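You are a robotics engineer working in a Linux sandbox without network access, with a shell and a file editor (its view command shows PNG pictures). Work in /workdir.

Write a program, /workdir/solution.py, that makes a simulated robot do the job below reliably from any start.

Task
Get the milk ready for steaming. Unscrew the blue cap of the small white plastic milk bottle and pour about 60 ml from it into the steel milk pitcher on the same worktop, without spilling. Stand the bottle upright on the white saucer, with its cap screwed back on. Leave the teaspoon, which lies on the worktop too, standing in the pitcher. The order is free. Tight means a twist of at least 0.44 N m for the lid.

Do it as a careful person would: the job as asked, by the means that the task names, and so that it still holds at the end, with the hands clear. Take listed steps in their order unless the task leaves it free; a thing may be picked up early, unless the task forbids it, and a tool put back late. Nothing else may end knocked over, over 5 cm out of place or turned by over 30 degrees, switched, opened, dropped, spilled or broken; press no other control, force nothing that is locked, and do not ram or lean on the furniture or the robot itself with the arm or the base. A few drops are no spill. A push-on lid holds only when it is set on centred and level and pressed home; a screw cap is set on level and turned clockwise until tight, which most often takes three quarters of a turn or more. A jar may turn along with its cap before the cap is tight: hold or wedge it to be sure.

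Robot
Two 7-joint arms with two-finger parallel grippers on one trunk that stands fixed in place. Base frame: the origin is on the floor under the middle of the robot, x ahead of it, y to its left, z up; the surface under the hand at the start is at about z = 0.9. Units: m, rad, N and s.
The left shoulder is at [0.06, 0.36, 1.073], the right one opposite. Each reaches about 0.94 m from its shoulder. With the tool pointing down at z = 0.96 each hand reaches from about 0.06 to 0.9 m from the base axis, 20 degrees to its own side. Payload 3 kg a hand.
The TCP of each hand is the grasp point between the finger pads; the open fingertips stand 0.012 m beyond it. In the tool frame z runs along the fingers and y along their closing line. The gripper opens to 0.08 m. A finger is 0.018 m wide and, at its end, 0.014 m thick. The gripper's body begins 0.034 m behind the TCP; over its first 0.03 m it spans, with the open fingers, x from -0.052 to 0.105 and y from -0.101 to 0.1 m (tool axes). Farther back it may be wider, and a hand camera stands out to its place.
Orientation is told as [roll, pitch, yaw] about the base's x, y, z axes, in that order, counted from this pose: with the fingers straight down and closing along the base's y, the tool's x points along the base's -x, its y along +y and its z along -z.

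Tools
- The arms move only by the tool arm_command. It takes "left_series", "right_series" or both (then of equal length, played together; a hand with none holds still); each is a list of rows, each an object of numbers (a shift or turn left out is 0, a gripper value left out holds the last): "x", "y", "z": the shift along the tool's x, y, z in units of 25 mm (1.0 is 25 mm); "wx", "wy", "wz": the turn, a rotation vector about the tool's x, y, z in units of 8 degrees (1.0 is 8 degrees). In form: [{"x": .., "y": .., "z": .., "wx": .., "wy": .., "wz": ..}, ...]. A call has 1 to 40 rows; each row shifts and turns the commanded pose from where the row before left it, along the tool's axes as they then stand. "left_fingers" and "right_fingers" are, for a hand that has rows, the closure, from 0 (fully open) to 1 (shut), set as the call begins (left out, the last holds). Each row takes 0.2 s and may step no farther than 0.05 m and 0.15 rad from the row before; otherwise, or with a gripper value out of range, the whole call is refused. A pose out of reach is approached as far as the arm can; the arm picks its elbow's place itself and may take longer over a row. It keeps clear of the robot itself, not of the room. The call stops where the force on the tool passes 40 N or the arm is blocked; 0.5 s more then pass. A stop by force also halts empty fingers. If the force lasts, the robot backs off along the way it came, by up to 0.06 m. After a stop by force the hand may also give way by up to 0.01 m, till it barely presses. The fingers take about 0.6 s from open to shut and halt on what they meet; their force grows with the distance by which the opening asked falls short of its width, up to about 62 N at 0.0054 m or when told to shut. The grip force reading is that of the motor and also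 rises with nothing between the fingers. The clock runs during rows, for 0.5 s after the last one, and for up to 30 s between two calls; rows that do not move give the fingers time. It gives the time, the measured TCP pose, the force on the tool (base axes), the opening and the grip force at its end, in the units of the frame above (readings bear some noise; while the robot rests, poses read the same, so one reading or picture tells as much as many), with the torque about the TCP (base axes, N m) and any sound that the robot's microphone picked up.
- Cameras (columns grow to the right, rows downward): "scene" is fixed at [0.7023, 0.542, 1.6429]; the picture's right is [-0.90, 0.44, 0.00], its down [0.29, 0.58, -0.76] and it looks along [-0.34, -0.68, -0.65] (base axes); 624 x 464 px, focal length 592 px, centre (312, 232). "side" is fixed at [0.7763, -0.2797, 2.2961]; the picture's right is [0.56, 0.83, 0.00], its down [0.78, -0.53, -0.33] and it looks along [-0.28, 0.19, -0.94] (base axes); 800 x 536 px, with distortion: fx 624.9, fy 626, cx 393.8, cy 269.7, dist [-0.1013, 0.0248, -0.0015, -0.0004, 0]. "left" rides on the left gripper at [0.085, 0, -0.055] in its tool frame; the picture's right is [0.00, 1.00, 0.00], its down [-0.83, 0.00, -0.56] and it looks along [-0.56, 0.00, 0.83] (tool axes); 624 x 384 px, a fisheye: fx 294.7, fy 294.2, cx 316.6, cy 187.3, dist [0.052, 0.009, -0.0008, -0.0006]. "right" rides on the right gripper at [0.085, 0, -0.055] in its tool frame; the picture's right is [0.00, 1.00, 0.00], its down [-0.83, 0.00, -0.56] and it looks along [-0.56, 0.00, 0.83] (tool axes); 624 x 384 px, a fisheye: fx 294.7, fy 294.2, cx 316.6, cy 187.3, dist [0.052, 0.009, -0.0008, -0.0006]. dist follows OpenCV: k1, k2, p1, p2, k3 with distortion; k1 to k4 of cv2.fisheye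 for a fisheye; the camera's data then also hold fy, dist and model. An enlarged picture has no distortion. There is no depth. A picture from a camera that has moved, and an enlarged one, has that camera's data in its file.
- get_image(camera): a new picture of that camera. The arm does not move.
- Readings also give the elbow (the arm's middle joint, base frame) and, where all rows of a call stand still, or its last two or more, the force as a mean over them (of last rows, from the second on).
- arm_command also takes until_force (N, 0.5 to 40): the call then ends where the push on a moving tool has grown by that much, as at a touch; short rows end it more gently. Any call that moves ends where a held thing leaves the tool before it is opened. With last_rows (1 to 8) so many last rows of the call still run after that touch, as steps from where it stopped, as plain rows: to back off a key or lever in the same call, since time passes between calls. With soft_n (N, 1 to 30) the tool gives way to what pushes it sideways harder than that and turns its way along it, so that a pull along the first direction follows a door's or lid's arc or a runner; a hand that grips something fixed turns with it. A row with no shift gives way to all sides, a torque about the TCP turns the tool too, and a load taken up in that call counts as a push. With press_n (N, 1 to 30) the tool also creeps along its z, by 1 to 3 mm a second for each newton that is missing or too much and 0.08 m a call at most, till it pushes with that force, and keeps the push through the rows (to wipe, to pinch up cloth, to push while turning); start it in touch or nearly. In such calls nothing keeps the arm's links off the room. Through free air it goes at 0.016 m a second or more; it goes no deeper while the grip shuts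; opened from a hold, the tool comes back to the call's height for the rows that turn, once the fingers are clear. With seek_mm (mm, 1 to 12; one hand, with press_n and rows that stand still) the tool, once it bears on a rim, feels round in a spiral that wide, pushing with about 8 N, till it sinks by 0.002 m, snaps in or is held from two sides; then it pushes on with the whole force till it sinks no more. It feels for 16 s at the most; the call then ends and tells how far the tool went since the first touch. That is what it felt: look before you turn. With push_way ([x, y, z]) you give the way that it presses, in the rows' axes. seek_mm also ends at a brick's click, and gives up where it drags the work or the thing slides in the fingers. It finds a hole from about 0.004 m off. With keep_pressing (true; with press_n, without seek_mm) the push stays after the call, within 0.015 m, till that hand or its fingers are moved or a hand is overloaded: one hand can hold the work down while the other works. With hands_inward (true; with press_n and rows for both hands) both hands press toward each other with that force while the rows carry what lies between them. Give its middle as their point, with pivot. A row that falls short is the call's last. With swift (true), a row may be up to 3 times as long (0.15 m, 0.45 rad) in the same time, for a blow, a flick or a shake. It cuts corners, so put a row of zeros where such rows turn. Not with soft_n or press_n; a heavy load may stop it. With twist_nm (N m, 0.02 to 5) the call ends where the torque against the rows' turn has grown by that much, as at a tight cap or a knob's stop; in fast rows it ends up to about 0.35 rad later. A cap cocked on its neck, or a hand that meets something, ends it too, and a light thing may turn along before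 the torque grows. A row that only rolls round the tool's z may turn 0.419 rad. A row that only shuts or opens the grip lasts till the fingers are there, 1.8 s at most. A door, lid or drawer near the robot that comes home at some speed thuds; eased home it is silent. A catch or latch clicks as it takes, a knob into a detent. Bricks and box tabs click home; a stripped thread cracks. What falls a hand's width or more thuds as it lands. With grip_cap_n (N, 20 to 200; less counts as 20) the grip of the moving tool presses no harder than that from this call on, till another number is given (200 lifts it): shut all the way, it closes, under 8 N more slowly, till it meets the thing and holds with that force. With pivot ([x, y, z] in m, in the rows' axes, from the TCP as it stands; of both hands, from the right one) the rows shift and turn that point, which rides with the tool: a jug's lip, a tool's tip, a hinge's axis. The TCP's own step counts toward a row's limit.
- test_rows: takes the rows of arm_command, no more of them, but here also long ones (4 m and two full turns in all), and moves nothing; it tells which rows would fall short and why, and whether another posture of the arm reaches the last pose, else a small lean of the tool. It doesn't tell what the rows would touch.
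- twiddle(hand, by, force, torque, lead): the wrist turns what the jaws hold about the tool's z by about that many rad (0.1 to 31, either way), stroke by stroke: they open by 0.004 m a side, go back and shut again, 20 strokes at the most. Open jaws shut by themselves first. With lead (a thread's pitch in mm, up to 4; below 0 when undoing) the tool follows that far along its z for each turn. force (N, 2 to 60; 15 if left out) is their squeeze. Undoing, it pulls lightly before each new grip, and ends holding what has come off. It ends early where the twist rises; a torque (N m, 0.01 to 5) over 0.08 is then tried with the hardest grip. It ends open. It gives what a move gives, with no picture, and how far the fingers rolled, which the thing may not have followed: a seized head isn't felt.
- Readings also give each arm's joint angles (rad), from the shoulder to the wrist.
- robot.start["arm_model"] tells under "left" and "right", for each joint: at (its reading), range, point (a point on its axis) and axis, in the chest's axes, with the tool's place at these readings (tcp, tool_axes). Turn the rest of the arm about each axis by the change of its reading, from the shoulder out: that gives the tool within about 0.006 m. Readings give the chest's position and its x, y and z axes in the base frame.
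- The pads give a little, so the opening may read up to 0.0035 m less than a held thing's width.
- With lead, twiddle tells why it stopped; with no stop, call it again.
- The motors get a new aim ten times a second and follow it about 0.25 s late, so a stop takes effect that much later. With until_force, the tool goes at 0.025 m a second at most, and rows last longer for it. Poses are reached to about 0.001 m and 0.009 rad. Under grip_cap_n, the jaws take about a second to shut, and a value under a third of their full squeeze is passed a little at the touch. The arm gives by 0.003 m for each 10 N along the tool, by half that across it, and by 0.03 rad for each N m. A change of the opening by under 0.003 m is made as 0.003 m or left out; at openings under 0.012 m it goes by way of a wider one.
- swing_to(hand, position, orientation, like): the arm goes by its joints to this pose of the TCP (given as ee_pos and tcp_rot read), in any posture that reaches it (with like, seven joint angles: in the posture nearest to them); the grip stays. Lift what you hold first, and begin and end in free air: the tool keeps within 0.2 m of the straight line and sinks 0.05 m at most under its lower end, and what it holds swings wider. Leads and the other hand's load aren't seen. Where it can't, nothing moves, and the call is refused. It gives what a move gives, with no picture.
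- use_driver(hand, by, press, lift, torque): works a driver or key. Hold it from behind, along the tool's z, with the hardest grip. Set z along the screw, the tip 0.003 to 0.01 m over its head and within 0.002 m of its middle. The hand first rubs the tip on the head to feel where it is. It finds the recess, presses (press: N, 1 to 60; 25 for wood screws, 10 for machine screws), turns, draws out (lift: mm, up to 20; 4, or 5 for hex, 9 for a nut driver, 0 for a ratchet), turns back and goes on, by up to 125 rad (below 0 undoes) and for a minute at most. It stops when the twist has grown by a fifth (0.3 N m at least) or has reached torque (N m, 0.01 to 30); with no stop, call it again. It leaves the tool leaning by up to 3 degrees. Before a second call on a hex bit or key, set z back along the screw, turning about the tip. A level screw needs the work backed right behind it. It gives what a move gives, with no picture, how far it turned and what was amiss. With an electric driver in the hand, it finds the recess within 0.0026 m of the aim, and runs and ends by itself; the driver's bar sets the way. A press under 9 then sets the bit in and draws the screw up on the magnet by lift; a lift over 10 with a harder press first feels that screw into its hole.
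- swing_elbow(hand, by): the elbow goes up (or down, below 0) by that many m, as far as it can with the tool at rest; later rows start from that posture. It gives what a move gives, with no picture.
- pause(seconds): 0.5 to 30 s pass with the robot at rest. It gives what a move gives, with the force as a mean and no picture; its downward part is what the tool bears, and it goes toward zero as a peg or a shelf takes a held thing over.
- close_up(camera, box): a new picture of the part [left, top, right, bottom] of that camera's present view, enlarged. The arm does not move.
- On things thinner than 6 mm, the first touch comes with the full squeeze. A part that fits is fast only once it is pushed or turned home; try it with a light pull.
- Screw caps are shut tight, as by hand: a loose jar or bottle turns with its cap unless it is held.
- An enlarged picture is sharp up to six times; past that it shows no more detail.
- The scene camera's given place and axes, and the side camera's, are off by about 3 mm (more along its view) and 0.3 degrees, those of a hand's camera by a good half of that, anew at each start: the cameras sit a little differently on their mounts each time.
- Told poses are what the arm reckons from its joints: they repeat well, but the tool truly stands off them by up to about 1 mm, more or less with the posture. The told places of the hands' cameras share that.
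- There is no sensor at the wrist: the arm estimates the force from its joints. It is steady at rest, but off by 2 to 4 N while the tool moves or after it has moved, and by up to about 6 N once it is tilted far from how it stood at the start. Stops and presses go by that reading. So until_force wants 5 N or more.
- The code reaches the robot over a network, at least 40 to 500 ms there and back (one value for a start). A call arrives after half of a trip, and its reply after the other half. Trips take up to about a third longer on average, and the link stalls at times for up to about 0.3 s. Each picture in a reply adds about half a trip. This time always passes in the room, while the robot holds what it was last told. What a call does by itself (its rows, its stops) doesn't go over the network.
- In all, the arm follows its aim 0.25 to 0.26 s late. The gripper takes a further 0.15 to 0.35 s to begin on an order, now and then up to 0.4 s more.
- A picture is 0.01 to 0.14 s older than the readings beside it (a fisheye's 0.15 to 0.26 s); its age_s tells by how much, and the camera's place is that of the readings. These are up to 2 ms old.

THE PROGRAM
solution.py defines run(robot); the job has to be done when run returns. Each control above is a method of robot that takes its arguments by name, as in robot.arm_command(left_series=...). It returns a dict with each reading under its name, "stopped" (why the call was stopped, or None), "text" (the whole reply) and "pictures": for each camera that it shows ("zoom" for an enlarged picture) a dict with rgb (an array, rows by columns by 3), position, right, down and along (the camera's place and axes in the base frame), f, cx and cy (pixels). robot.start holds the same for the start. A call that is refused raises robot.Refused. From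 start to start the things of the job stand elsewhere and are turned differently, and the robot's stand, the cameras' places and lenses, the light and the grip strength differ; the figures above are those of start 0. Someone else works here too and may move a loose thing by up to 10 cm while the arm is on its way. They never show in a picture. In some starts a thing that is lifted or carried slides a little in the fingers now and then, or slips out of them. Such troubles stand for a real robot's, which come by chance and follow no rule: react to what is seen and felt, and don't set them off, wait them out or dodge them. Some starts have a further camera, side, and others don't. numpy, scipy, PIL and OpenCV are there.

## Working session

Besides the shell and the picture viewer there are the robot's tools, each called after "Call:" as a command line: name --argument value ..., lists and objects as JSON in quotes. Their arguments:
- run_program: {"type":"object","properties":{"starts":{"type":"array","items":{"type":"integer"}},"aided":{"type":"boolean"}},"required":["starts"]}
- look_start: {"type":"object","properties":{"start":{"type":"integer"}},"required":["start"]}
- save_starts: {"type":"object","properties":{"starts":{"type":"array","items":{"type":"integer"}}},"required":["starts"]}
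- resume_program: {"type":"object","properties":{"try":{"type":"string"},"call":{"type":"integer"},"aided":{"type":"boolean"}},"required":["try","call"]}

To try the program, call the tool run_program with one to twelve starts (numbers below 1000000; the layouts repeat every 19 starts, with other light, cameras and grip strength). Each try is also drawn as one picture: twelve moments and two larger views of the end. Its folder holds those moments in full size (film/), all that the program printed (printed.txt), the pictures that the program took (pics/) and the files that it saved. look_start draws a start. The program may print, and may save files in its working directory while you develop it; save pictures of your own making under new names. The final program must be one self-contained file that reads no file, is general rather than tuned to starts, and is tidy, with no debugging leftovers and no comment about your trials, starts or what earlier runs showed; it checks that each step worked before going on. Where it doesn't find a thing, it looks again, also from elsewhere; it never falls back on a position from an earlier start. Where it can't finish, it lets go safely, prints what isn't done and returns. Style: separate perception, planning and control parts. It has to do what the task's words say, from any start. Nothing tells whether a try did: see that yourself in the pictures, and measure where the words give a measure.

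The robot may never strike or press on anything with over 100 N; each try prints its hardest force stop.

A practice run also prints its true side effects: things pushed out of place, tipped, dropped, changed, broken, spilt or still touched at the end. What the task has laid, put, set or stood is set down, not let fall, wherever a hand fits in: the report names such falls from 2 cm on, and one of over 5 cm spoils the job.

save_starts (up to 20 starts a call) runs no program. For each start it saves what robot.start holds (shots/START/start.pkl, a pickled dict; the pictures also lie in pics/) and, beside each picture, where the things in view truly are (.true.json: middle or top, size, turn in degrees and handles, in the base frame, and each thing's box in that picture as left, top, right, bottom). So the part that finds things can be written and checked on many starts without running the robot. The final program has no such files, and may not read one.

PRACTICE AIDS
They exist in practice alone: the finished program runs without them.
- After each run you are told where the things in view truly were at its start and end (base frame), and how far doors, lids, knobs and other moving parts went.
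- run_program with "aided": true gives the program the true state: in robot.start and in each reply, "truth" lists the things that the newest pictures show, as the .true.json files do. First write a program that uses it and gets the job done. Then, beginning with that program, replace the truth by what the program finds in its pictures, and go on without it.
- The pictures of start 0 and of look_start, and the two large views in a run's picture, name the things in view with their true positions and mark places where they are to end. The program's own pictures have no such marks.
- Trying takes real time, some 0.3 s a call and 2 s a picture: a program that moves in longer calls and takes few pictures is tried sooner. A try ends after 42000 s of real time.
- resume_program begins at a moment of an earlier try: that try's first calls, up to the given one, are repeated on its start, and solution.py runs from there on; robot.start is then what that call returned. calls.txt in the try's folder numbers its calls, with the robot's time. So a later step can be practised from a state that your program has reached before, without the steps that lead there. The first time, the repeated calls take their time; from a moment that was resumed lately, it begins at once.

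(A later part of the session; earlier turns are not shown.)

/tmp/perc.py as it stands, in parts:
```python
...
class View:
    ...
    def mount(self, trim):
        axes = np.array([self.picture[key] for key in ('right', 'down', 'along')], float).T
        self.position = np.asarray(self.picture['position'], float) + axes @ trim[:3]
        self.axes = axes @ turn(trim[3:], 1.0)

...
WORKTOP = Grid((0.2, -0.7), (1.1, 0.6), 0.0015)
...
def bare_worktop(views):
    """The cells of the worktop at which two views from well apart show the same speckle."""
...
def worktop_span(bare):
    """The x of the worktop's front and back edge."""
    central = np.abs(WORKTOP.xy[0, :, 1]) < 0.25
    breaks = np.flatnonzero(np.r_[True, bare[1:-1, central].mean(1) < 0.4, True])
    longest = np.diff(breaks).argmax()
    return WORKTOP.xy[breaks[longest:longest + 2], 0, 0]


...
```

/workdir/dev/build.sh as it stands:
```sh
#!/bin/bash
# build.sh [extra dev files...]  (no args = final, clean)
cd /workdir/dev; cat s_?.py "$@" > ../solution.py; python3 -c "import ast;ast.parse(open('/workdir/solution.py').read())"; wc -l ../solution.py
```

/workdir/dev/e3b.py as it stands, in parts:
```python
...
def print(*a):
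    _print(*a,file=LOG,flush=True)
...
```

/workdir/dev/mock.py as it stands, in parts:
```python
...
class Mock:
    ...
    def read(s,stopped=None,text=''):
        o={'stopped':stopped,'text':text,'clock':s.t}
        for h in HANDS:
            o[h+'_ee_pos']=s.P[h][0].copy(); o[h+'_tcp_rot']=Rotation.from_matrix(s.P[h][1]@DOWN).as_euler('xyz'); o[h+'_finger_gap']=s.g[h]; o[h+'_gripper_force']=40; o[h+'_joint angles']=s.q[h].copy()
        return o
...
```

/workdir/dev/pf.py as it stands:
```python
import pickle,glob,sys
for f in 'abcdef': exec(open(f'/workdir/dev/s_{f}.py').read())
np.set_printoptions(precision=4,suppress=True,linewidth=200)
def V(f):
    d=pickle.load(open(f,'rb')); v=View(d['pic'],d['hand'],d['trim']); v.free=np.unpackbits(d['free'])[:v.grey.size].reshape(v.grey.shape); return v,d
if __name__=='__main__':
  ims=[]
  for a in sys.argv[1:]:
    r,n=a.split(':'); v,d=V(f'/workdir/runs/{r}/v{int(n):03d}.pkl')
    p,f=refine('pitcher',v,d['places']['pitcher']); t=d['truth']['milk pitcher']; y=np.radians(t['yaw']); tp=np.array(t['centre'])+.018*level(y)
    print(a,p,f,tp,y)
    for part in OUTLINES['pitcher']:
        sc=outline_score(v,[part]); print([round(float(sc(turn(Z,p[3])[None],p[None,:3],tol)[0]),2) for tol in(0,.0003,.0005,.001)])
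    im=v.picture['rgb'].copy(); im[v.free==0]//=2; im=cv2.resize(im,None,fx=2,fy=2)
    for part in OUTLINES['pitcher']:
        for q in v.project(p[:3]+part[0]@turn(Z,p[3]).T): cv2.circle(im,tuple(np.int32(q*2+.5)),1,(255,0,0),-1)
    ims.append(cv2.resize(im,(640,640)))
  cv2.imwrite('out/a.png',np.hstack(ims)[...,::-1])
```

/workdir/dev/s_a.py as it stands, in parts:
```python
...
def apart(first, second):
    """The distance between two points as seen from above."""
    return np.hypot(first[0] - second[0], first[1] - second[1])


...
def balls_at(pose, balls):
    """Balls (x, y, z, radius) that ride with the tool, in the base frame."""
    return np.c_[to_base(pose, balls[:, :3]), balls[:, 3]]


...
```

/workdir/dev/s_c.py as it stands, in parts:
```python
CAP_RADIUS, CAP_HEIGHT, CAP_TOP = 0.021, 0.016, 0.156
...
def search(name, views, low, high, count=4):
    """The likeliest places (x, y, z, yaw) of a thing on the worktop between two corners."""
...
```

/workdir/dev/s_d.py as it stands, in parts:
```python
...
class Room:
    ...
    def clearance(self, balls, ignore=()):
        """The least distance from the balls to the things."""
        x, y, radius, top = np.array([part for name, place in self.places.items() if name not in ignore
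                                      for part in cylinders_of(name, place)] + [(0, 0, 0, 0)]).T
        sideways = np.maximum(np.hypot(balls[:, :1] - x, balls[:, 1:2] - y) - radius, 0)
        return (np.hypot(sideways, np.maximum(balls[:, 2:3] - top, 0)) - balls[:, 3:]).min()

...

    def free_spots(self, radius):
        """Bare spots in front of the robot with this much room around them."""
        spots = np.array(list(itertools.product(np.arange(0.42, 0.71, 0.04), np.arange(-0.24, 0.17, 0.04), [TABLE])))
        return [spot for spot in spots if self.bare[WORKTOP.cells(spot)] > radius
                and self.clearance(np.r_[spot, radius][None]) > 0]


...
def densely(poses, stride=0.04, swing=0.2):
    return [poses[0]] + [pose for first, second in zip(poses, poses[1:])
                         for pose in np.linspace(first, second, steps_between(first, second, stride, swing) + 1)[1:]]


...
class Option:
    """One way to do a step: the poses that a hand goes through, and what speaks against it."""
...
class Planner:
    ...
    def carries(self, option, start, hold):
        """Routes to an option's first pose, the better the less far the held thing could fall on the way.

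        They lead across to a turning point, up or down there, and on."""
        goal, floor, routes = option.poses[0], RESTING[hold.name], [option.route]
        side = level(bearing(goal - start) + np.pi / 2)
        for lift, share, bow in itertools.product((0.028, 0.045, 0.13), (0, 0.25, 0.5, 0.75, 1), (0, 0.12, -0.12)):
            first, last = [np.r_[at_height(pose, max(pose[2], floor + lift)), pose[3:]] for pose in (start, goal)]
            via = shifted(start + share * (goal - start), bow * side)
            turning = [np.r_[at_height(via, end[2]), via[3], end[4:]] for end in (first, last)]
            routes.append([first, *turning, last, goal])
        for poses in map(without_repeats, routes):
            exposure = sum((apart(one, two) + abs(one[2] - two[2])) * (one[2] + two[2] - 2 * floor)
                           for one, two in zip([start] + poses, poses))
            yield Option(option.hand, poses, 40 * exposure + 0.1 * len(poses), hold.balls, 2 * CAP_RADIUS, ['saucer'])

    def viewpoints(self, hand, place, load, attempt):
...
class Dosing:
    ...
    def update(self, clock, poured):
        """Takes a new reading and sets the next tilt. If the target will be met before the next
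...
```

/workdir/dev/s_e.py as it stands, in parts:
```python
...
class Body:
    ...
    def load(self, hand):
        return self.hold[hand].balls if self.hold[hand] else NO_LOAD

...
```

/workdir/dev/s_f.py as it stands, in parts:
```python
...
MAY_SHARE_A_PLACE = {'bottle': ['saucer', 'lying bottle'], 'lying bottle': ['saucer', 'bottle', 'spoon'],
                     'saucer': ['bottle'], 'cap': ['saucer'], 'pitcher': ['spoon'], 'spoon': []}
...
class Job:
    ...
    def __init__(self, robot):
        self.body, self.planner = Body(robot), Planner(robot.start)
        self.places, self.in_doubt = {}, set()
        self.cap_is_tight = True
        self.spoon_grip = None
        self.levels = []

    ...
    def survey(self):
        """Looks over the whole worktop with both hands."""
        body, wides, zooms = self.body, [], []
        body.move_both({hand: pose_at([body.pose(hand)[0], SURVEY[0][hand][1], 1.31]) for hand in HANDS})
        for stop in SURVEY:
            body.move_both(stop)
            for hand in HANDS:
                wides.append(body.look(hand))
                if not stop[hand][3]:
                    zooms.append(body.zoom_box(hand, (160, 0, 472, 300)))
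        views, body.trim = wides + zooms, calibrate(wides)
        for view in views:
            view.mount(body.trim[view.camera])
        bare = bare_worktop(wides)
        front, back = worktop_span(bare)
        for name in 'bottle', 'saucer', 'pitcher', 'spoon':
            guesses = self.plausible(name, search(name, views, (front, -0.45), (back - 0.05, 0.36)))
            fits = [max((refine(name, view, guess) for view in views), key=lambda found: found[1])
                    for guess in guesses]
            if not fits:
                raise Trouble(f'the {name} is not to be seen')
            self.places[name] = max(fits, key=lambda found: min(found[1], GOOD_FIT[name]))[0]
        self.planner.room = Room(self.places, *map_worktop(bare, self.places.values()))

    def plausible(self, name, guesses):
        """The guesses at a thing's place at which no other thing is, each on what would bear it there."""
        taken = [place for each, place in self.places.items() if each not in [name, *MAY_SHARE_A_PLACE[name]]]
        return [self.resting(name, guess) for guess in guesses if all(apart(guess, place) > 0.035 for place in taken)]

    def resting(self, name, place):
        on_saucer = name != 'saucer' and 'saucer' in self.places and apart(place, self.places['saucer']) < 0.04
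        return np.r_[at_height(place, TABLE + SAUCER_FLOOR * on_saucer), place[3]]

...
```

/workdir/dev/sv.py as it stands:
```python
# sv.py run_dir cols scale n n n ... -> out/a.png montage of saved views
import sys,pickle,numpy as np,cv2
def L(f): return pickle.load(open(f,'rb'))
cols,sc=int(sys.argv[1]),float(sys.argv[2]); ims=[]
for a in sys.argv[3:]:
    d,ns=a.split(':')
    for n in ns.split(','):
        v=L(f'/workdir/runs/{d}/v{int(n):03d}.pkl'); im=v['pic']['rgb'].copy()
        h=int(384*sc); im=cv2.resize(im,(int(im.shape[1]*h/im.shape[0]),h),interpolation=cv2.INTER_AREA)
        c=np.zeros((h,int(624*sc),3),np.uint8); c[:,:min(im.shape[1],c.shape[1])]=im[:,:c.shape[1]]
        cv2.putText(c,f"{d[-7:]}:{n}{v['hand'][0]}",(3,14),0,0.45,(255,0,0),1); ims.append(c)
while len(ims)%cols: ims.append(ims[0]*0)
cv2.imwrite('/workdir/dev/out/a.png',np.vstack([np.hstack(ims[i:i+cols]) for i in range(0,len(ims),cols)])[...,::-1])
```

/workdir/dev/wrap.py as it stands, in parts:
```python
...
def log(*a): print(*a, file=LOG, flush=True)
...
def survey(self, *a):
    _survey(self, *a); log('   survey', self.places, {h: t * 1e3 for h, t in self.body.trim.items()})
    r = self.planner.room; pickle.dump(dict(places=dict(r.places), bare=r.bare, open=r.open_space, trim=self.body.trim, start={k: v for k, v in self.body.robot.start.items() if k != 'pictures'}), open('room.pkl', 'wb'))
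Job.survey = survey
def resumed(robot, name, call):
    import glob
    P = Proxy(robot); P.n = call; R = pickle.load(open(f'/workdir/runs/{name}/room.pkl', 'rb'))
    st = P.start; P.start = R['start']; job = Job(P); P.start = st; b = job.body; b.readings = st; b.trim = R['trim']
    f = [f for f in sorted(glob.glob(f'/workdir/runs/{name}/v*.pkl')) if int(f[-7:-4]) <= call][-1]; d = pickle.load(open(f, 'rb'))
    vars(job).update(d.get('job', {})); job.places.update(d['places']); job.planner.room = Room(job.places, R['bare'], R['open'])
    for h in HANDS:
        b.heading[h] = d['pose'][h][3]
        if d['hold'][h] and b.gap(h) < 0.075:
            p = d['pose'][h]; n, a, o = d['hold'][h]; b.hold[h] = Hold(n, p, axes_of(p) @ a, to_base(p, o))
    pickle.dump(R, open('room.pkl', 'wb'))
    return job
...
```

View /workdir/runs/018_start54/film.png

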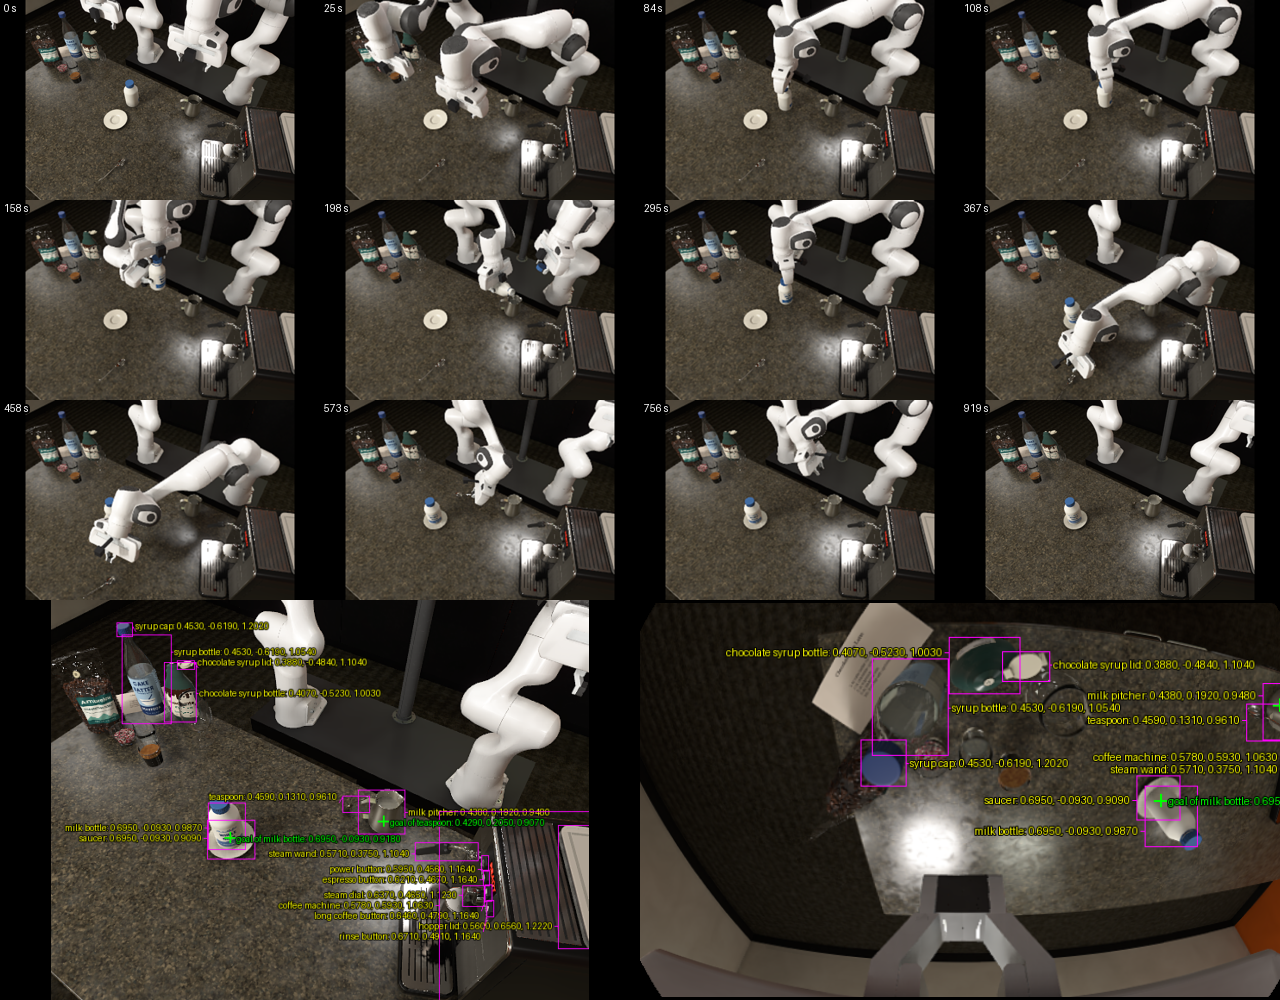

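```bash
cd /workdir/dev; cat > slips2.py <<'E'
import glob,re,numpy as np
n=0
for f in sorted(glob.glob('/workdir/runs/0*/log.txt')):
    L=open(f).read().split('\n'); full=any('survey' in l for l in L[:40]); n+=full; ev=[]
    for i,l in enumerate(L):
        if 'left the tool' in l and re.match(r'\d+ t=',l):
            T=[x.strip() for x in L[i+1:i+40] if x.strip().startswith('T ') and 'lid' not in x][:1]
            m=re.search(r'\| ([lr]) (\[[^\]]*\])',l); r=re.search(r'row (\d+)',l); k=re.search(r"(left|right): (\d+)",l)
            ev.append(f"{' '.join(l.split()[:3])} {m[1]}{m[2]} row {r and r[1]}/{k and k[2]} -> {T}")
    if ev: print(f.split('/')[3],*ev,sep='\n    ')
print(n)
E
python3 slips2.py | cut -c1-200; python3 sv.py 3 0.8 018_start54:277,278,279,291,296,297
```

```text
009_start41
    34 t=70.2 open_bottle/lift_bottle l[0.4321, -0.1143, 1.081] row 5/5 -> ['T milk bottle [0.43, -0.115, 0.976] 63.0 0']
014_start38
    56 t=149.2 pour/go l[0.3347, 0.1186, 1.2925] row 17/26 -> []
014_start40
    37 t=75.8 hand_over/travel l[0.4032, -0.2362, 1.1248] row 4/25 -> ['T milk bottle [0.406, -0.237, 0.976] 165.0 0']
016_start39
    157 t=310.7 approach/go r[0.5004, -0.1619, 1.1885] row 7/23 -> ['T milk bottle [0.425, -0.094, 0.936] -128.0 90']
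016_start44
    136 t=287.5 bring_bottle/lift r[0.5012, -0.1213, 1.0827] row 5/5 -> ['T milk bottle [0.498, -0.126, 0.976] -60.0 0']
016_start46
    167 t=339.9 fetch_spoon/lift_spoon l[0.8347, 0.1805, 1.0468] row 5/7 -> ['T teaspoon [0.881, 0.235, 0.908] -106.0 9']
016_start52
    196 t=341.6 find/go l[0.6907, 0.1911, 1.2004] row 25/40 -> ['T teaspoon [0.758, 0.245, 0.913] -73.0 174']
016_start54
    37 t=77.0 hand_over/travel l[0.5554, -0.0937, 1.1382] row 4/25 -> ['T milk bottle [0.552, -0.095, 0.978] -109.0 3']
    187 t=384.7 fetch_spoon/lift_spoon l[0.8806, 0.071, 1.0505] row 6/7 -> ['T teaspoon [0.955, 0.054, 0.907] 163.0 17']
017_start46
    169 t=333.8 fetch_spoon/lift_spoon l[0.8617, 0.1748, 0.9438] row 5/5 -> ['T teaspoon [0.87, 0.189, 0.907] -122.0 18']
    250 t=484.8 stand_spoon/go r[0.6294, 0.0309, 0.9437] row 17/40 -> ['T teaspoon [0.614, 0.0, 0.908] -107.0 168']
017_start52
    189 t=323.6 stand_spoon/go l[0.8521, 0.1975, 1.0331] row 5/40 -> ['T teaspoon [0.854, 0.202, 0.907] -27.0 1']
017_start54
    39 t=81.4 hand_over/go l[0.5309, 0.0021, 1.0808] row 11/26 -> ['T milk bottle [0.535, -0.02, 0.977] -134.0 0']
018_start54
    218 t=457.6 put_aside/go l[0.8967, 0.0858, 1.0458] row 10/40 -> ['T teaspoon [0.983, 0.07, 0.907] 158.0 18']
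    270 t=578.3 stand_spoon/go r[0.4556, 0.1014, 1.0463] row 18/40 -> ['T teaspoon [0.459, 0.131, 0.961] -100.0 64']
51
```

View /workdir/dev/out/a.png

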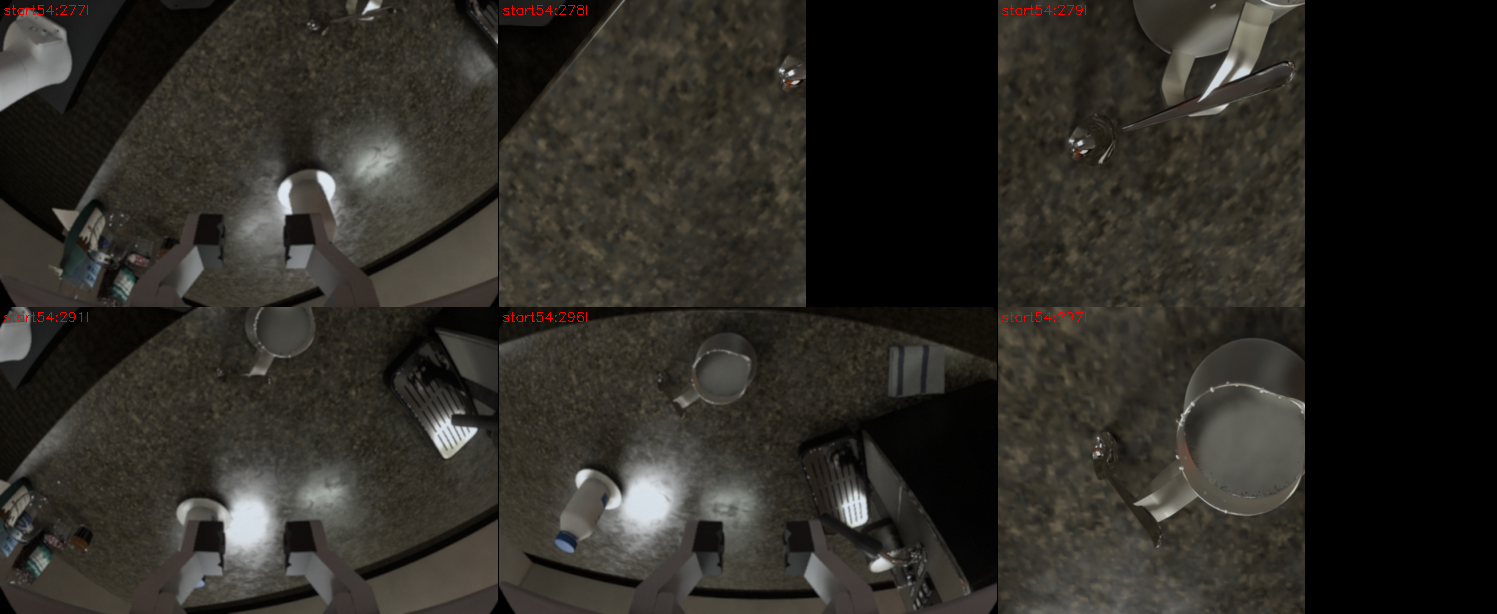

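```bash
cd /workdir/dev; grep "refine spoon" ../runs/018_start54/log.txt | sed -n 12,40p | awk '{printf "%s %s %s | ", $3,$4,$NF}'; python3 - <<'E'
def sub(f,a,b,n=1):
    s=open(f).read(); assert s.count(a)==n,(f,a,s.count(a)); open(f,'w').write(s.replace(a,b))
sub('s_d.py','''        """Routes to an option's first pose, the better the less far the held thing could fall on the way.

        They lead across to a turning point, up or down there, and on."""''','''        """Routes to an option's first pose, the better the less harm a fall of the held thing could do.

        They lead across to a turning point, up or down there, and on."""''')
sub('s_d.py','''            exposure = sum((apart(one, two) + abs(one[2] - two[2])) * (one[2] + two[2] - 2 * floor)
                           for one, two in zip([start] + poses, poses))
            yield Option(option.hand, poses, 40 * exposure + 0.1 * len(poses), hold.balls, 2 * CAP_RADIUS, ['saucer'])
''','''            path = densely([start] + poses)
            risk = sum(np.linalg.norm((two - one)[:3]) * (one[2] + two[2] - 2 * floor)
                       * self.room.hazard(balls_at((one + two) / 2, hold.balls)) for one, two in zip(path, path[1:]))
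            yield Option(option.hand, poses, 40 * risk + 0.1 * len(poses), hold.balls, 2 * CAP_RADIUS, ['saucer'])
''')
sub('s_d.py','''    def free_spots(self''','''    def hazard(self, balls):
        """How many times worse a fall of these balls would be than one onto open worktop."""
        return np.interp(self.clearance(balls * [1, 1, 0, 1]), [0.01, 0.08], [4, 1])

    def free_spots(self''')
sub('s_f.py','''        front, back = worktop_span(bare)
        for name in 'bottle', 'saucer', 'pitcher', 'spoon':
            guesses = self.plausible(name, search(name, views, (front, -0.45), (back - 0.05, 0.36)))
''','''        self.span = front, back = worktop_span(bare)
        for name in 'bottle', 'saucer', 'pitcher', 'spoon':
            guesses = self.plausible(name, search(name, views, (front, -0.45), (back - 0.05, 0.36)))
''')
sub('s_f.py','''        """The guesses at a thing's place at which no other thing is, each on what would bear it there."""
        taken = [place for each, place in self.places.items() if each not in [name, *MAY_SHARE_A_PLACE[name]]]
        return [self.resting(name, guess) for guess in guesses if all(apart(guess, place) > 0.035 for place in taken)]
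''','''        """The guesses at a thing's place that lie on the worktop, where no other thing is."""
        taken = [place for each, place in self.places.items() if each not in [name, *MAY_SHARE_A_PLACE[name]]]
        return [self.resting(name, guess) for guess in guesses if self.span[0] + 0.015 < guess[0] < self.span[1] - 0.015
                and all(apart(guess, place) > 0.035 for place in taken)]
''')
sub('s_f.py',"        self.places, self.in_doubt = {}, set()\n","        self.places, self.in_doubt, self.span = {}, set(), None\n")
sub('wrap.py',"vars(job).update(d.get('job', {}));","job.span = R.get('span', (0.33, 1.05)); vars(job).update(d.get('job', {}));")
sub('wrap.py',"dict(places=dict(r.places),","dict(span=self.span, places=dict(r.places),")
sub('wrap.py',"log('   survey', self.places,","log('   survey', self.span, self.places,")
E
cat > span.py <<'E'
from pf import *
for r in sorted(glob.glob('/workdir/runs/017_*')):
    R=pickle.load(open(r+'/room.pkl','rb')); col=R['bare'][:,np.abs(WORKTOP.xy[0,:,1])<.2].max(1); x=WORKTOP.xy[:,0,0]
    d=pickle.load(open(sorted(glob.glob(r+'/v*.pkl'))[0],'rb'))
    wides=[]
    for f in sorted(glob.glob(r+'/v*.pkl')):
        v,d=V(f)
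        if d['where'][-1]!='survey': break
        if d['pic'].get('model')=='fisheye': v.mount(R['trim'][d['hand']]); wides.append(v)
    print(r[14:],worktop_span(bare_worktop(wides)),R['places']['pitcher'][:2],R['places']['spoon'][:2])
E
python3 span.py
```

```text
[ 0.4891 0.43 | [0.4391 0.0052 0.06 | [ 0.4758 0.39 | [0.4782 0.1515 0.11 | [ 0.3804 0.19 | [0.3842 0.2851 0.15 | [0.464 0.1633 0.24 | [0.483 0.1503 0.15 | [0.3586 0.0337 0.19 | [ 0.4839 0.13 | [0.4928 0.1825 0.16 | [ 0.455 0.13 | [0.5098 0.0827 0.13 | [ 0.4816 0.29 | [0.3536 0.0729 0.4 | [0.3518 0.0661 0.18 | [ 0.2506 0.28 | [0.2505 0.0911 0.32 | [0.3468 0.0807 0.45 | [ 0.3524 0.31 | [0.3562 0.1014 0.32 | [0.343 0.088 0.58 | [ 0.3476 0.28 | [0.3564 0.1039 0.32 | [ 0.2572 0.36 | [0.342 0.0915 0.55 | [ 0.3448 0.27 | [0.356 0.1042 0.32 | [ 0.2562 0.37 | 017_start38 [0.2    1.0655] [ 0.3268 -0.0146] [ 0.7346 -0.0154]
017_start39 [0.278 1.1  ] [0.393  0.0152] [0.549  0.0708]
017_start40 [0.275 1.1  ] [0.4615 0.1116] [0.5678 0.1319]
017_start41 [0.2   1.064] [0.43   0.1021] [0.6332 0.0534]
017_start46 [0.2765 1.1   ] [ 0.5382 -0.0693] [0.8631 0.1816]
017_start49 [0.284 1.1  ] [0.3697 0.019 ] [0.5843 0.2056]
017_start52 [0.281 1.1  ] [0.3835 0.1752] [0.871 0.174]
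017_start54 [0.3395 1.1   ] [0.4295 0.2065] [0.9015 0.0638]
017_start56 [0.275 1.1  ] [0.3946 0.0541] [0.53   0.1954]
017_start57 [0.2375 1.0625] [ 0.3278 -0.0168] [ 0.7341 -0.0174]
017_start58 [0.278 1.1  ] [0.3931 0.0145] [0.5482 0.0673]
017_start66 [0.275 1.1  ] [0.5185 0.049 ] [0.7022 0.1974]
```

```bash
cd /workdir/dev && ./build.sh wrap.py && python3 names.py; wc -l s_*.py ../solution.py; (python3 mock.py 'range(10)' > out/m1.txt 2>&1 &) ; python3 mock.py 'range(10,19)' > out/m2.txt 2>&1; sleep 20; tail -n 30 out/m1.txt; tail -n 30 out/m2.txt
```

```text
1886 ../solution.py
undefined set()
unused ['resumed', '__getattr__'] []
self? {'__dict__'}
long [1808, 1819, 1828, 1829, 1836, 1851, 1854, 1864, 1869, 1875, 1876]
   122 s_a.py
   175 s_b.py
   285 s_c.py
   474 s_d.py
   143 s_e.py
   599 s_f.py
  1886 ../solution.py
  3684 total
0 t=411 {'bottle': [0.84, 0.28], 'cap': [0.0, 1.0], 'spoon': [0.27, 0.52]}
     {'arm-things': (0.048, 'attempt/stand_spoon/go')}
1 t=406 {'bottle': [0.77, 0.29], 'cap': [0.0, 0.86], 'spoon': [0.04, 0.45]}
     {}
2 t=415 {'bottle': [0.54, 0.6], 'cap': [0.0, 0.8], 'spoon': [0.03, 0.43]}
     {'crowd': (-6.819, 'attempt/stand_spoon')}
3 t=365 {'bottle': [0.5, 0.27], 'cap': [0.0, 0.78], 'spoon': [0.11, 0.48]}
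     {}
4 t=396 {'bottle': [0.69, 0.52], 'cap': [0.0, 0.73], 'spoon': [0.04, 0.47]}
     {}
5 t=411 {'bottle': [0.7, 0.52], 'cap': [0.0, 1.13], 'spoon': [0.17, 0.49]}
     {}
6 t=414 {'bottle': [0.65, 0.44], 'cap': [0.0, 1.07], 'spoon': [0.11, 0.48]}
     {'cost': (-10.373, 'attempt/pour/choose')}
7 t=407 {'bottle': [0.55, 0.43], 'cap': [0.0, 0.97], 'spoon': [0.18, 0.43]}
     {'things': (0.003, 'attempt/stand_spoon/go'), 'arm-things': (0.027, 'stand_spoon/fetch_spoon/lift_spoon')}
8 t=468 {'bottle': [0.94, 0.52], 'cap': [0.0, 0.93], 'spoon': [0.59, 0.45]}
     {'joint': (0.05, 'attempt/let_go/recover')}
9 t=448 {'bottle': [0.48, 1.1], 'cap': [0.0, 0.83], 'spoon': [0.23, 0.47]}
     {'crowd': (-22.956, 'open_bottle/bring_bottle/lift'), 'cost': (-35.831, 'lift/approach/choose')}
10 t=363 {'bottle': [0.39, 0.4], 'cap': [0.0, 1.07], 'spoon': [0.1, 0.45]}
     {'arm-things': (0.044, 'stand_spoon/fetch_spoon/lift_spoon')}
11 t=412 {'bottle': [0.89, 0.52], 'cap': [0.0, 0.89], 'spoon': [0.11, 0.49]}
     {}
12 t=398 {'bottle': [0.86, 0.52], 'cap': [0.0, 0.91], 'spoon': [0.03, 0.47]}
     {}
Trouble: the robot refused a call (step)
13 t=451 {'bottle': [0.24, 0.54], 'cap': [0.0, 0.78], 'spoon': [0.37, 1.34]}
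     {'joint': (0.05, 'attempt/stand_spoon/go'), 'unreach': (-1.0, 'attempt/stand_spoon/go')}
14 t=419 {'bottle': [0.86, 0.28], 'cap': [0.0, 0.84], 'spoon': [0.03, 0.77]}
     {'crowd': (-9.658, 'stand_spoon/fetch_spoon/lift_spoon'), 'joint': (0.097, 'attempt/stand_spoon'), 'cost': (-10.084, 'lift_spoon/approach/choose')}
15 t=473 {'bottle': [0.45, 0.43], 'cap': [0.0, 0.88], 'spoon': [0.14, 1.04]}
     {}
16 t=464 {'bottle': [0.49, 0.36], 'cap': [0.0, 1.11], 'spoon': [0.77, 0.46]}
     {}
17 t=404 {'bottle': [0.41, 0.45], 'cap': [0.0, 1.09], 'spoon': [0.03, 0.41]}
     {}
18 t=421 {'bottle': [0.63, 0.52], 'cap': [0.0, 0.87], 'spoon': [0.03, 0.46]}
     {}
```

```bash
cd /workdir/dev && cat s_a.py s_b.py
```

```text
"""Get the milk ready for steaming.

The left hand lifts the bottle by its cap and the right hand takes its body. The left hand unscrews
the cap and watches the level in the pitcher while the right hand pours. The cap is screwed on again,
the bottle is stood on the saucer and the teaspoon is stood in the pitcher.

Parts: geometry, perception (pictures to places), planning (places to poses), control (poses to
motion) and the job, which strings them together. Units are m, rad, N and ml, in the base frame.
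"""
import itertools

import cv2
import numpy as np
from scipy.optimize import least_squares
from scipy.spatial.distance import cdist
from scipy.spatial.transform import Rotation

# ======================================================================================= geometry

Y, Z = np.eye(3)[1:]
DOWN = np.diag([-1.0, 1.0, -1.0])
HANDS = ('left', 'right')
TABLE = 0.9
CAMERA = np.array([0.085, 0, -0.055])


def unit(vector):
    return vector / np.linalg.norm(vector)


def level(angle):
    """The horizontal unit vector (or vectors) at this bearing."""
    return np.stack([np.cos(angle), np.sin(angle), np.zeros_like(angle, dtype=float)], -1)


def bearing(vector):
    return np.arctan2(vector[1], vector[0])


def wrap(angle):
    return (angle + np.pi) % (2 * np.pi) - np.pi


def turn(axis, angle):
    return Rotation.from_rotvec(np.asarray(axis, float) * angle).as_matrix()


def at_height(point, z):
    return np.array([point[0], point[1], z])


def apart(first, second):
    """The distance between two points as seen from above."""
    return np.hypot(first[0] - second[0], first[1] - second[1])


def pose_at(position, heading=0.0, pitch=0.0, roll=0.0):
    """A tool pose as six numbers that can be blended: position, heading and tilt.

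    With no tilt the fingers point down and the camera looks along the heading; pitch swings the
    fingers that way too."""
    return np.r_[position, heading, roll, -pitch]


def axes_of(pose):
    return turn(Z, pose[3]) @ turn([pose[4], pose[5], 0], 1.0) @ DOWN


def pose_of(position, axes, heading_near):
    _, _, z, w = Rotation.from_matrix(axes @ DOWN).as_quat()
    heading = heading_near + wrap(2 * np.arctan2(z, w) - heading_near)
    return np.r_[position, heading, Rotation.from_matrix(turn(Z, -heading) @ axes @ DOWN).as_rotvec()[:2]]


def shifted(pose, shift):
    return pose + np.r_[shift, 0, 0, 0]


def to_base(pose, local):
    return pose[:3] + local @ axes_of(pose).T


def to_tool(pose, point):
    return (point - pose[:3]) @ axes_of(pose)


def steps_between(first, second, stride, swing):
    change = second - first
    angle = abs(change[3]) + np.linalg.norm(change[4:])
    return max(1, int(np.ceil(max(np.linalg.norm(change[:3]) / stride, angle / swing))))


def balls_at(pose, balls):
    """Balls (x, y, z, radius) that ride with the tool, in the base frame."""
    return np.c_[to_base(pose, balls[:, :3]), balls[:, 3]]


def headroom(balls):
    """How far the lowest of the balls is over the worktop."""
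    return (balls[:, 2] - balls[:, 3]).min() - TABLE


def other(hand):
    return HANDS[hand == 'left']


def finger_balls(gap):
    return np.array([(0, side * (gap / 2 + out), z, radius) for side in (1, -1)
                     for out, z, radius in ((0.007, 0.004, 0.011), (0.009, -0.008, 0.012),
                                            (0.016, -0.02, 0.012), (0.02, -0.031, 0.012))])


HAND_BALLS = np.array(
    [(0, y, -0.056, 0.025) for y in np.linspace(-0.08, 0.08, 7)]
    + [(0, y, -0.088, 0.033) for y in np.linspace(-0.072, 0.072, 5)]
    + [(-0.035, 0, -0.07, 0.026), (0.055, 0, -0.09, 0.015), (0.092, 0, -0.066, 0.026),
       (0, 0.06, -0.125, 0.04), (0, -0.06, -0.125, 0.04), (0, 0, -0.14, 0.05), (0, 0, -0.2, 0.055)])
# Balls that cover a forearm: how far back from the wrist, how far out along the wrist's hinge, and radius.
FOREARM_BALLS = np.array([(0.38, 0, 0.065), (0.3, 0, 0.065), (0.23, 0, 0.065), (0.17, 0.05, 0.055), (0.09, 0.08, 0.04),
                          (0, 0.075, 0.06), (0, 0, 0.06)])


# ===================================================================================== perception

def blur(image, sigma):
    return cv2.GaussianBlur(image, (0, 0), sigma)


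class View:
    """A picture with its camera's place and lens. `trim` corrects the camera's mounting."""

    def __init__(self, picture, camera, trim):
        self.picture, self.camera = picture, camera
        self.mount(trim)
        rgb = picture['rgb'].astype(np.float32)
        self.grey = np.log(rgb.mean(2) + 10)
        self.blue = (rgb[..., 2] - rgb[..., 0]) / (rgb[..., 2] + rgb[..., 0] + 20)
        self.free = np.zeros(self.grey.shape, np.uint8)
        self.free[2:-2, 2:-2] = 1

    def mount(self, trim):
        axes = np.array([self.picture[key] for key in ('right', 'down', 'along')], float).T
        self.position = np.asarray(self.picture['position'], float) + axes @ trim[:3]
        self.axes = axes @ turn(trim[3:], 1.0)

    def hide(self, balls):
        """Leaves out the parts of the picture that these balls (x, y, z, radius) cover."""
        for ball in balls:
            way = ball[:3] - self.position
            reach = np.linalg.norm(way)
            if reach > 1.1 * ball[3] and way @ self.axes[:, 2] > ball[3] * (self.picture.get('model') != 'fisheye'):
                across = unit(np.cross(way, self.axes[:, 2] + 0.01 * self.axes[:, 0]))
                circle = level(np.arange(0, 2 * np.pi, 0.3))[:, :2] @ [across, np.cross(way / reach, across)]
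                edge = self.project(ball[:3] + circle * ball[3] / np.sqrt(1 - (ball[3] / reach) ** 2))
                cv2.fillPoly(self.free, [np.clip(edge, -1e4, 1e4).astype(np.int32)], 0)
        return self

    def project(self, points):
        lens = self.picture
        x, y, z = np.moveaxis((points - self.position) @ self.axes, -1, 0)
        if lens.get('model') == 'fisheye':
            radius = np.hypot(x, y)
            angle = np.arctan2(radius, z)
            scale = angle * np.polyval([*lens['dist'][::-1], 1.0], angle ** 2) / np.maximum(radius, 1e-9)
        else:
            scale = 1 / np.maximum(z, 1e-6)
        return np.stack([lens['cx'] + lens['f'] * x * scale,
                         lens['cy'] + lens.get('fy', lens['f']) * y * scale], -1)

    def sample(self, image, points):
        """The image's values at a 2-D array of points, and which of these are in sight."""
        pixels = np.clip(self.project(points), -1e4, 1e4).astype(np.float32)
        values = cv2.remap(image, pixels, None, cv2.INTER_LINEAR, borderMode=cv2.BORDER_REPLICATE)
        return values, cv2.remap(self.free, pixels, None, cv2.INTER_NEAREST) > 0

    def pixel_size(self, point):
        return np.linalg.norm(point - self.position) / self.picture['f']


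class Grid:
    """A horizontal raster with rows along x and columns along y."""

    def __init__(self, low, high, step):
        self.low, self.step = np.array(low[:2], float), step
        self.xy = np.stack(np.meshgrid(*[np.arange(a, b, step) for a, b in zip(low[:2], high)],
                                       indexing='ij'), -1)
        self.shape = self.xy.shape[:2]

    def points(self, z):
        return np.dstack([self.xy, np.full(self.shape, z)])

    def cells(self, points):
        index = np.rint((points[..., :2] - self.low) / self.step).astype(int)
        return tuple(np.moveaxis(np.clip(index, 0, np.array(self.shape) - 1), -1, 0))


WORKTOP = Grid((0.2, -0.7), (1.1, 0.6), 0.0015)


def grain(view):
    """The worktop's speckle as this view would show it from straight above, at unit contrast."""
    flat, inside = view.sample(view.grey, WORKTOP.points(TABLE))
    band = blur(flat, 1.2) - blur(flat, 4)
    return band / np.sqrt(blur(band * band, 4) + 1e-4) * cv2.erode(inside.astype(np.uint8), np.ones((7, 7)))


def match_grain(first, second, half=14, reach=7):
    """Pairs of raster cells at which two grain images show the same patch."""
    pairs = []
    edge = half + reach
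    for row, col in itertools.product(*[range(edge, size - edge, 3 * half) for size in first.shape]):
        patch = first[row - half:row + half + 1, col - half:col + half + 1]
        window = second[row - edge:row + edge + 1, col - edge:col + edge + 1]
        if not (patch.all() and window.all()):
            continue
        score = cv2.matchTemplate(window, patch, cv2.TM_CCOEFF_NORMED)
        i, j = np.unravel_index(score.argmax(), score.shape)
        if score[i, j] > 0.6 and 0 < i < 2 * reach and 0 < j < 2 * reach:
            shift = [i + vertex(*score[i - 1:i + 2, j]), j + vertex(*score[i, j - 1:j + 2])]
            pairs.append([(row, col), np.add((row, col), shift) - reach])
    return np.reshape(pairs, (-1, 2, 2))


def vertex(before, peak, after):
    """Where, from -0.5 to 0.5, the parabola through three samples peaks."""
    return np.clip(0.5 * (after - before) / np.maximum(2 * peak - before - after, 1e-9), -0.5, 0.5)


def calibrate(views):
    """The mounting error of each hand camera, from patches of the worktop seen in several views."""
    grains = [grain(view) for view in views]
    owners, spots = [], []
    for i, j in itertools.combinations(range(len(views)), 2):
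        pairs = match_grain(grains[i], grains[j])
        owners += [(i, j)] * len(pairs)
        spots += list(WORKTOP.low + pairs * WORKTOP.step)
    if len(spots) < 50:
        return {hand: np.zeros(6) for hand in HANDS}
    owners = np.array(owners)
    spots = np.dstack([spots, np.full(owners.shape, TABLE)])
    spread = np.r_[np.tile([0.002] * 3 + [0.003] * 3, 2), np.tile([0.0003] * 3 + [0.0005] * 3, len(views))]
    rays = spots - np.array([view.position for view in views])[owners]

    def misfit(scaled):
        errors = (scaled * spread).reshape(-1, 6)
        origins, turns = [], []
        for view, own in zip(views, errors[2:]):
            trim = errors[HANDS.index(view.camera)] + own
            origins.append(view.position + view.axes @ trim[:3])
            turns.append(view.axes @ trim[3:])
        origin, ray = np.array(origins)[owners], rays + np.cross(np.array(turns)[owners], rays)
        hit = origin[..., :2] + ray[..., :2] * (TABLE - origin[..., 2:]) / ray[..., 2:]
        gap = (hit[:, 0] - hit[:, 1]).ravel() / 0.0005
        return np.r_[gap / (1 + gap ** 2) ** 0.25, scaled]

    errors = least_squares(misfit, np.zeros(len(spread))).x * spread
    return dict(zip(HANDS, errors[:12].reshape(2, 6)))


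def disc(radius):
    size = 2 * int(radius / WORKTOP.step) + 1
    return cv2.getStructuringElement(cv2.MORPH_ELLIPSE, (size, size))


def bare_worktop(views):
    """The cells of the worktop at which two views from well apart show the same speckle."""
    grains = [grain(view) for view in views]
    power = [blur(image * image, 6) + 0.1 for image in grains]
    agreement = np.zeros(WORKTOP.shape, np.float32)
    for i, j in itertools.combinations(range(len(views)), 2):
        if np.linalg.norm(views[i].position - views[j].position) > 0.1:
            agreement = np.maximum(agreement, blur(grains[i] * grains[j], 6) / np.sqrt(power[i] * power[j]))
    return agreement > 0.55


def worktop_span(bare):
    """The x of the worktop's front and back edge."""
    central = np.abs(WORKTOP.xy[0, :, 1]) < 0.25
    breaks = np.flatnonzero(np.r_[True, bare[1:-1, central].mean(1) < 0.4, True])
    longest = np.diff(breaks).argmax()
    return WORKTOP.xy[breaks[longest:longest + 2], 0, 0]


def map_worktop(bare, places):
    """Two maps of distances, the given places left aside: to anything that isn't bare worktop, and
    to the clutter at its sides."""
    taken = cv2.morphologyEx(1 - bare.astype(np.uint8), cv2.MORPH_CLOSE, disc(0.018))
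    taken = cv2.morphologyEx(taken, cv2.MORPH_OPEN, disc(0.013))
    for place in places:
        taken[np.linalg.norm(WORKTOP.xy - place[:2], axis=-1) < 0.07] = 0
    front, back = worktop_span(bare)
    x = WORKTOP.xy[..., 0]
    taken[x < front] = 1
    _, labels = cv2.connectedComponents(taken * ((x > front + 0.025) & (x < back - 0.025)))
    clutter = np.isin(labels, labels[:, [0, -1]]) & (labels > 0)
    return [cv2.distanceTransform(1 - mask.astype(np.uint8), cv2.DIST_L2, 5) * WORKTOP.step
            for mask in (taken, clutter)]
```

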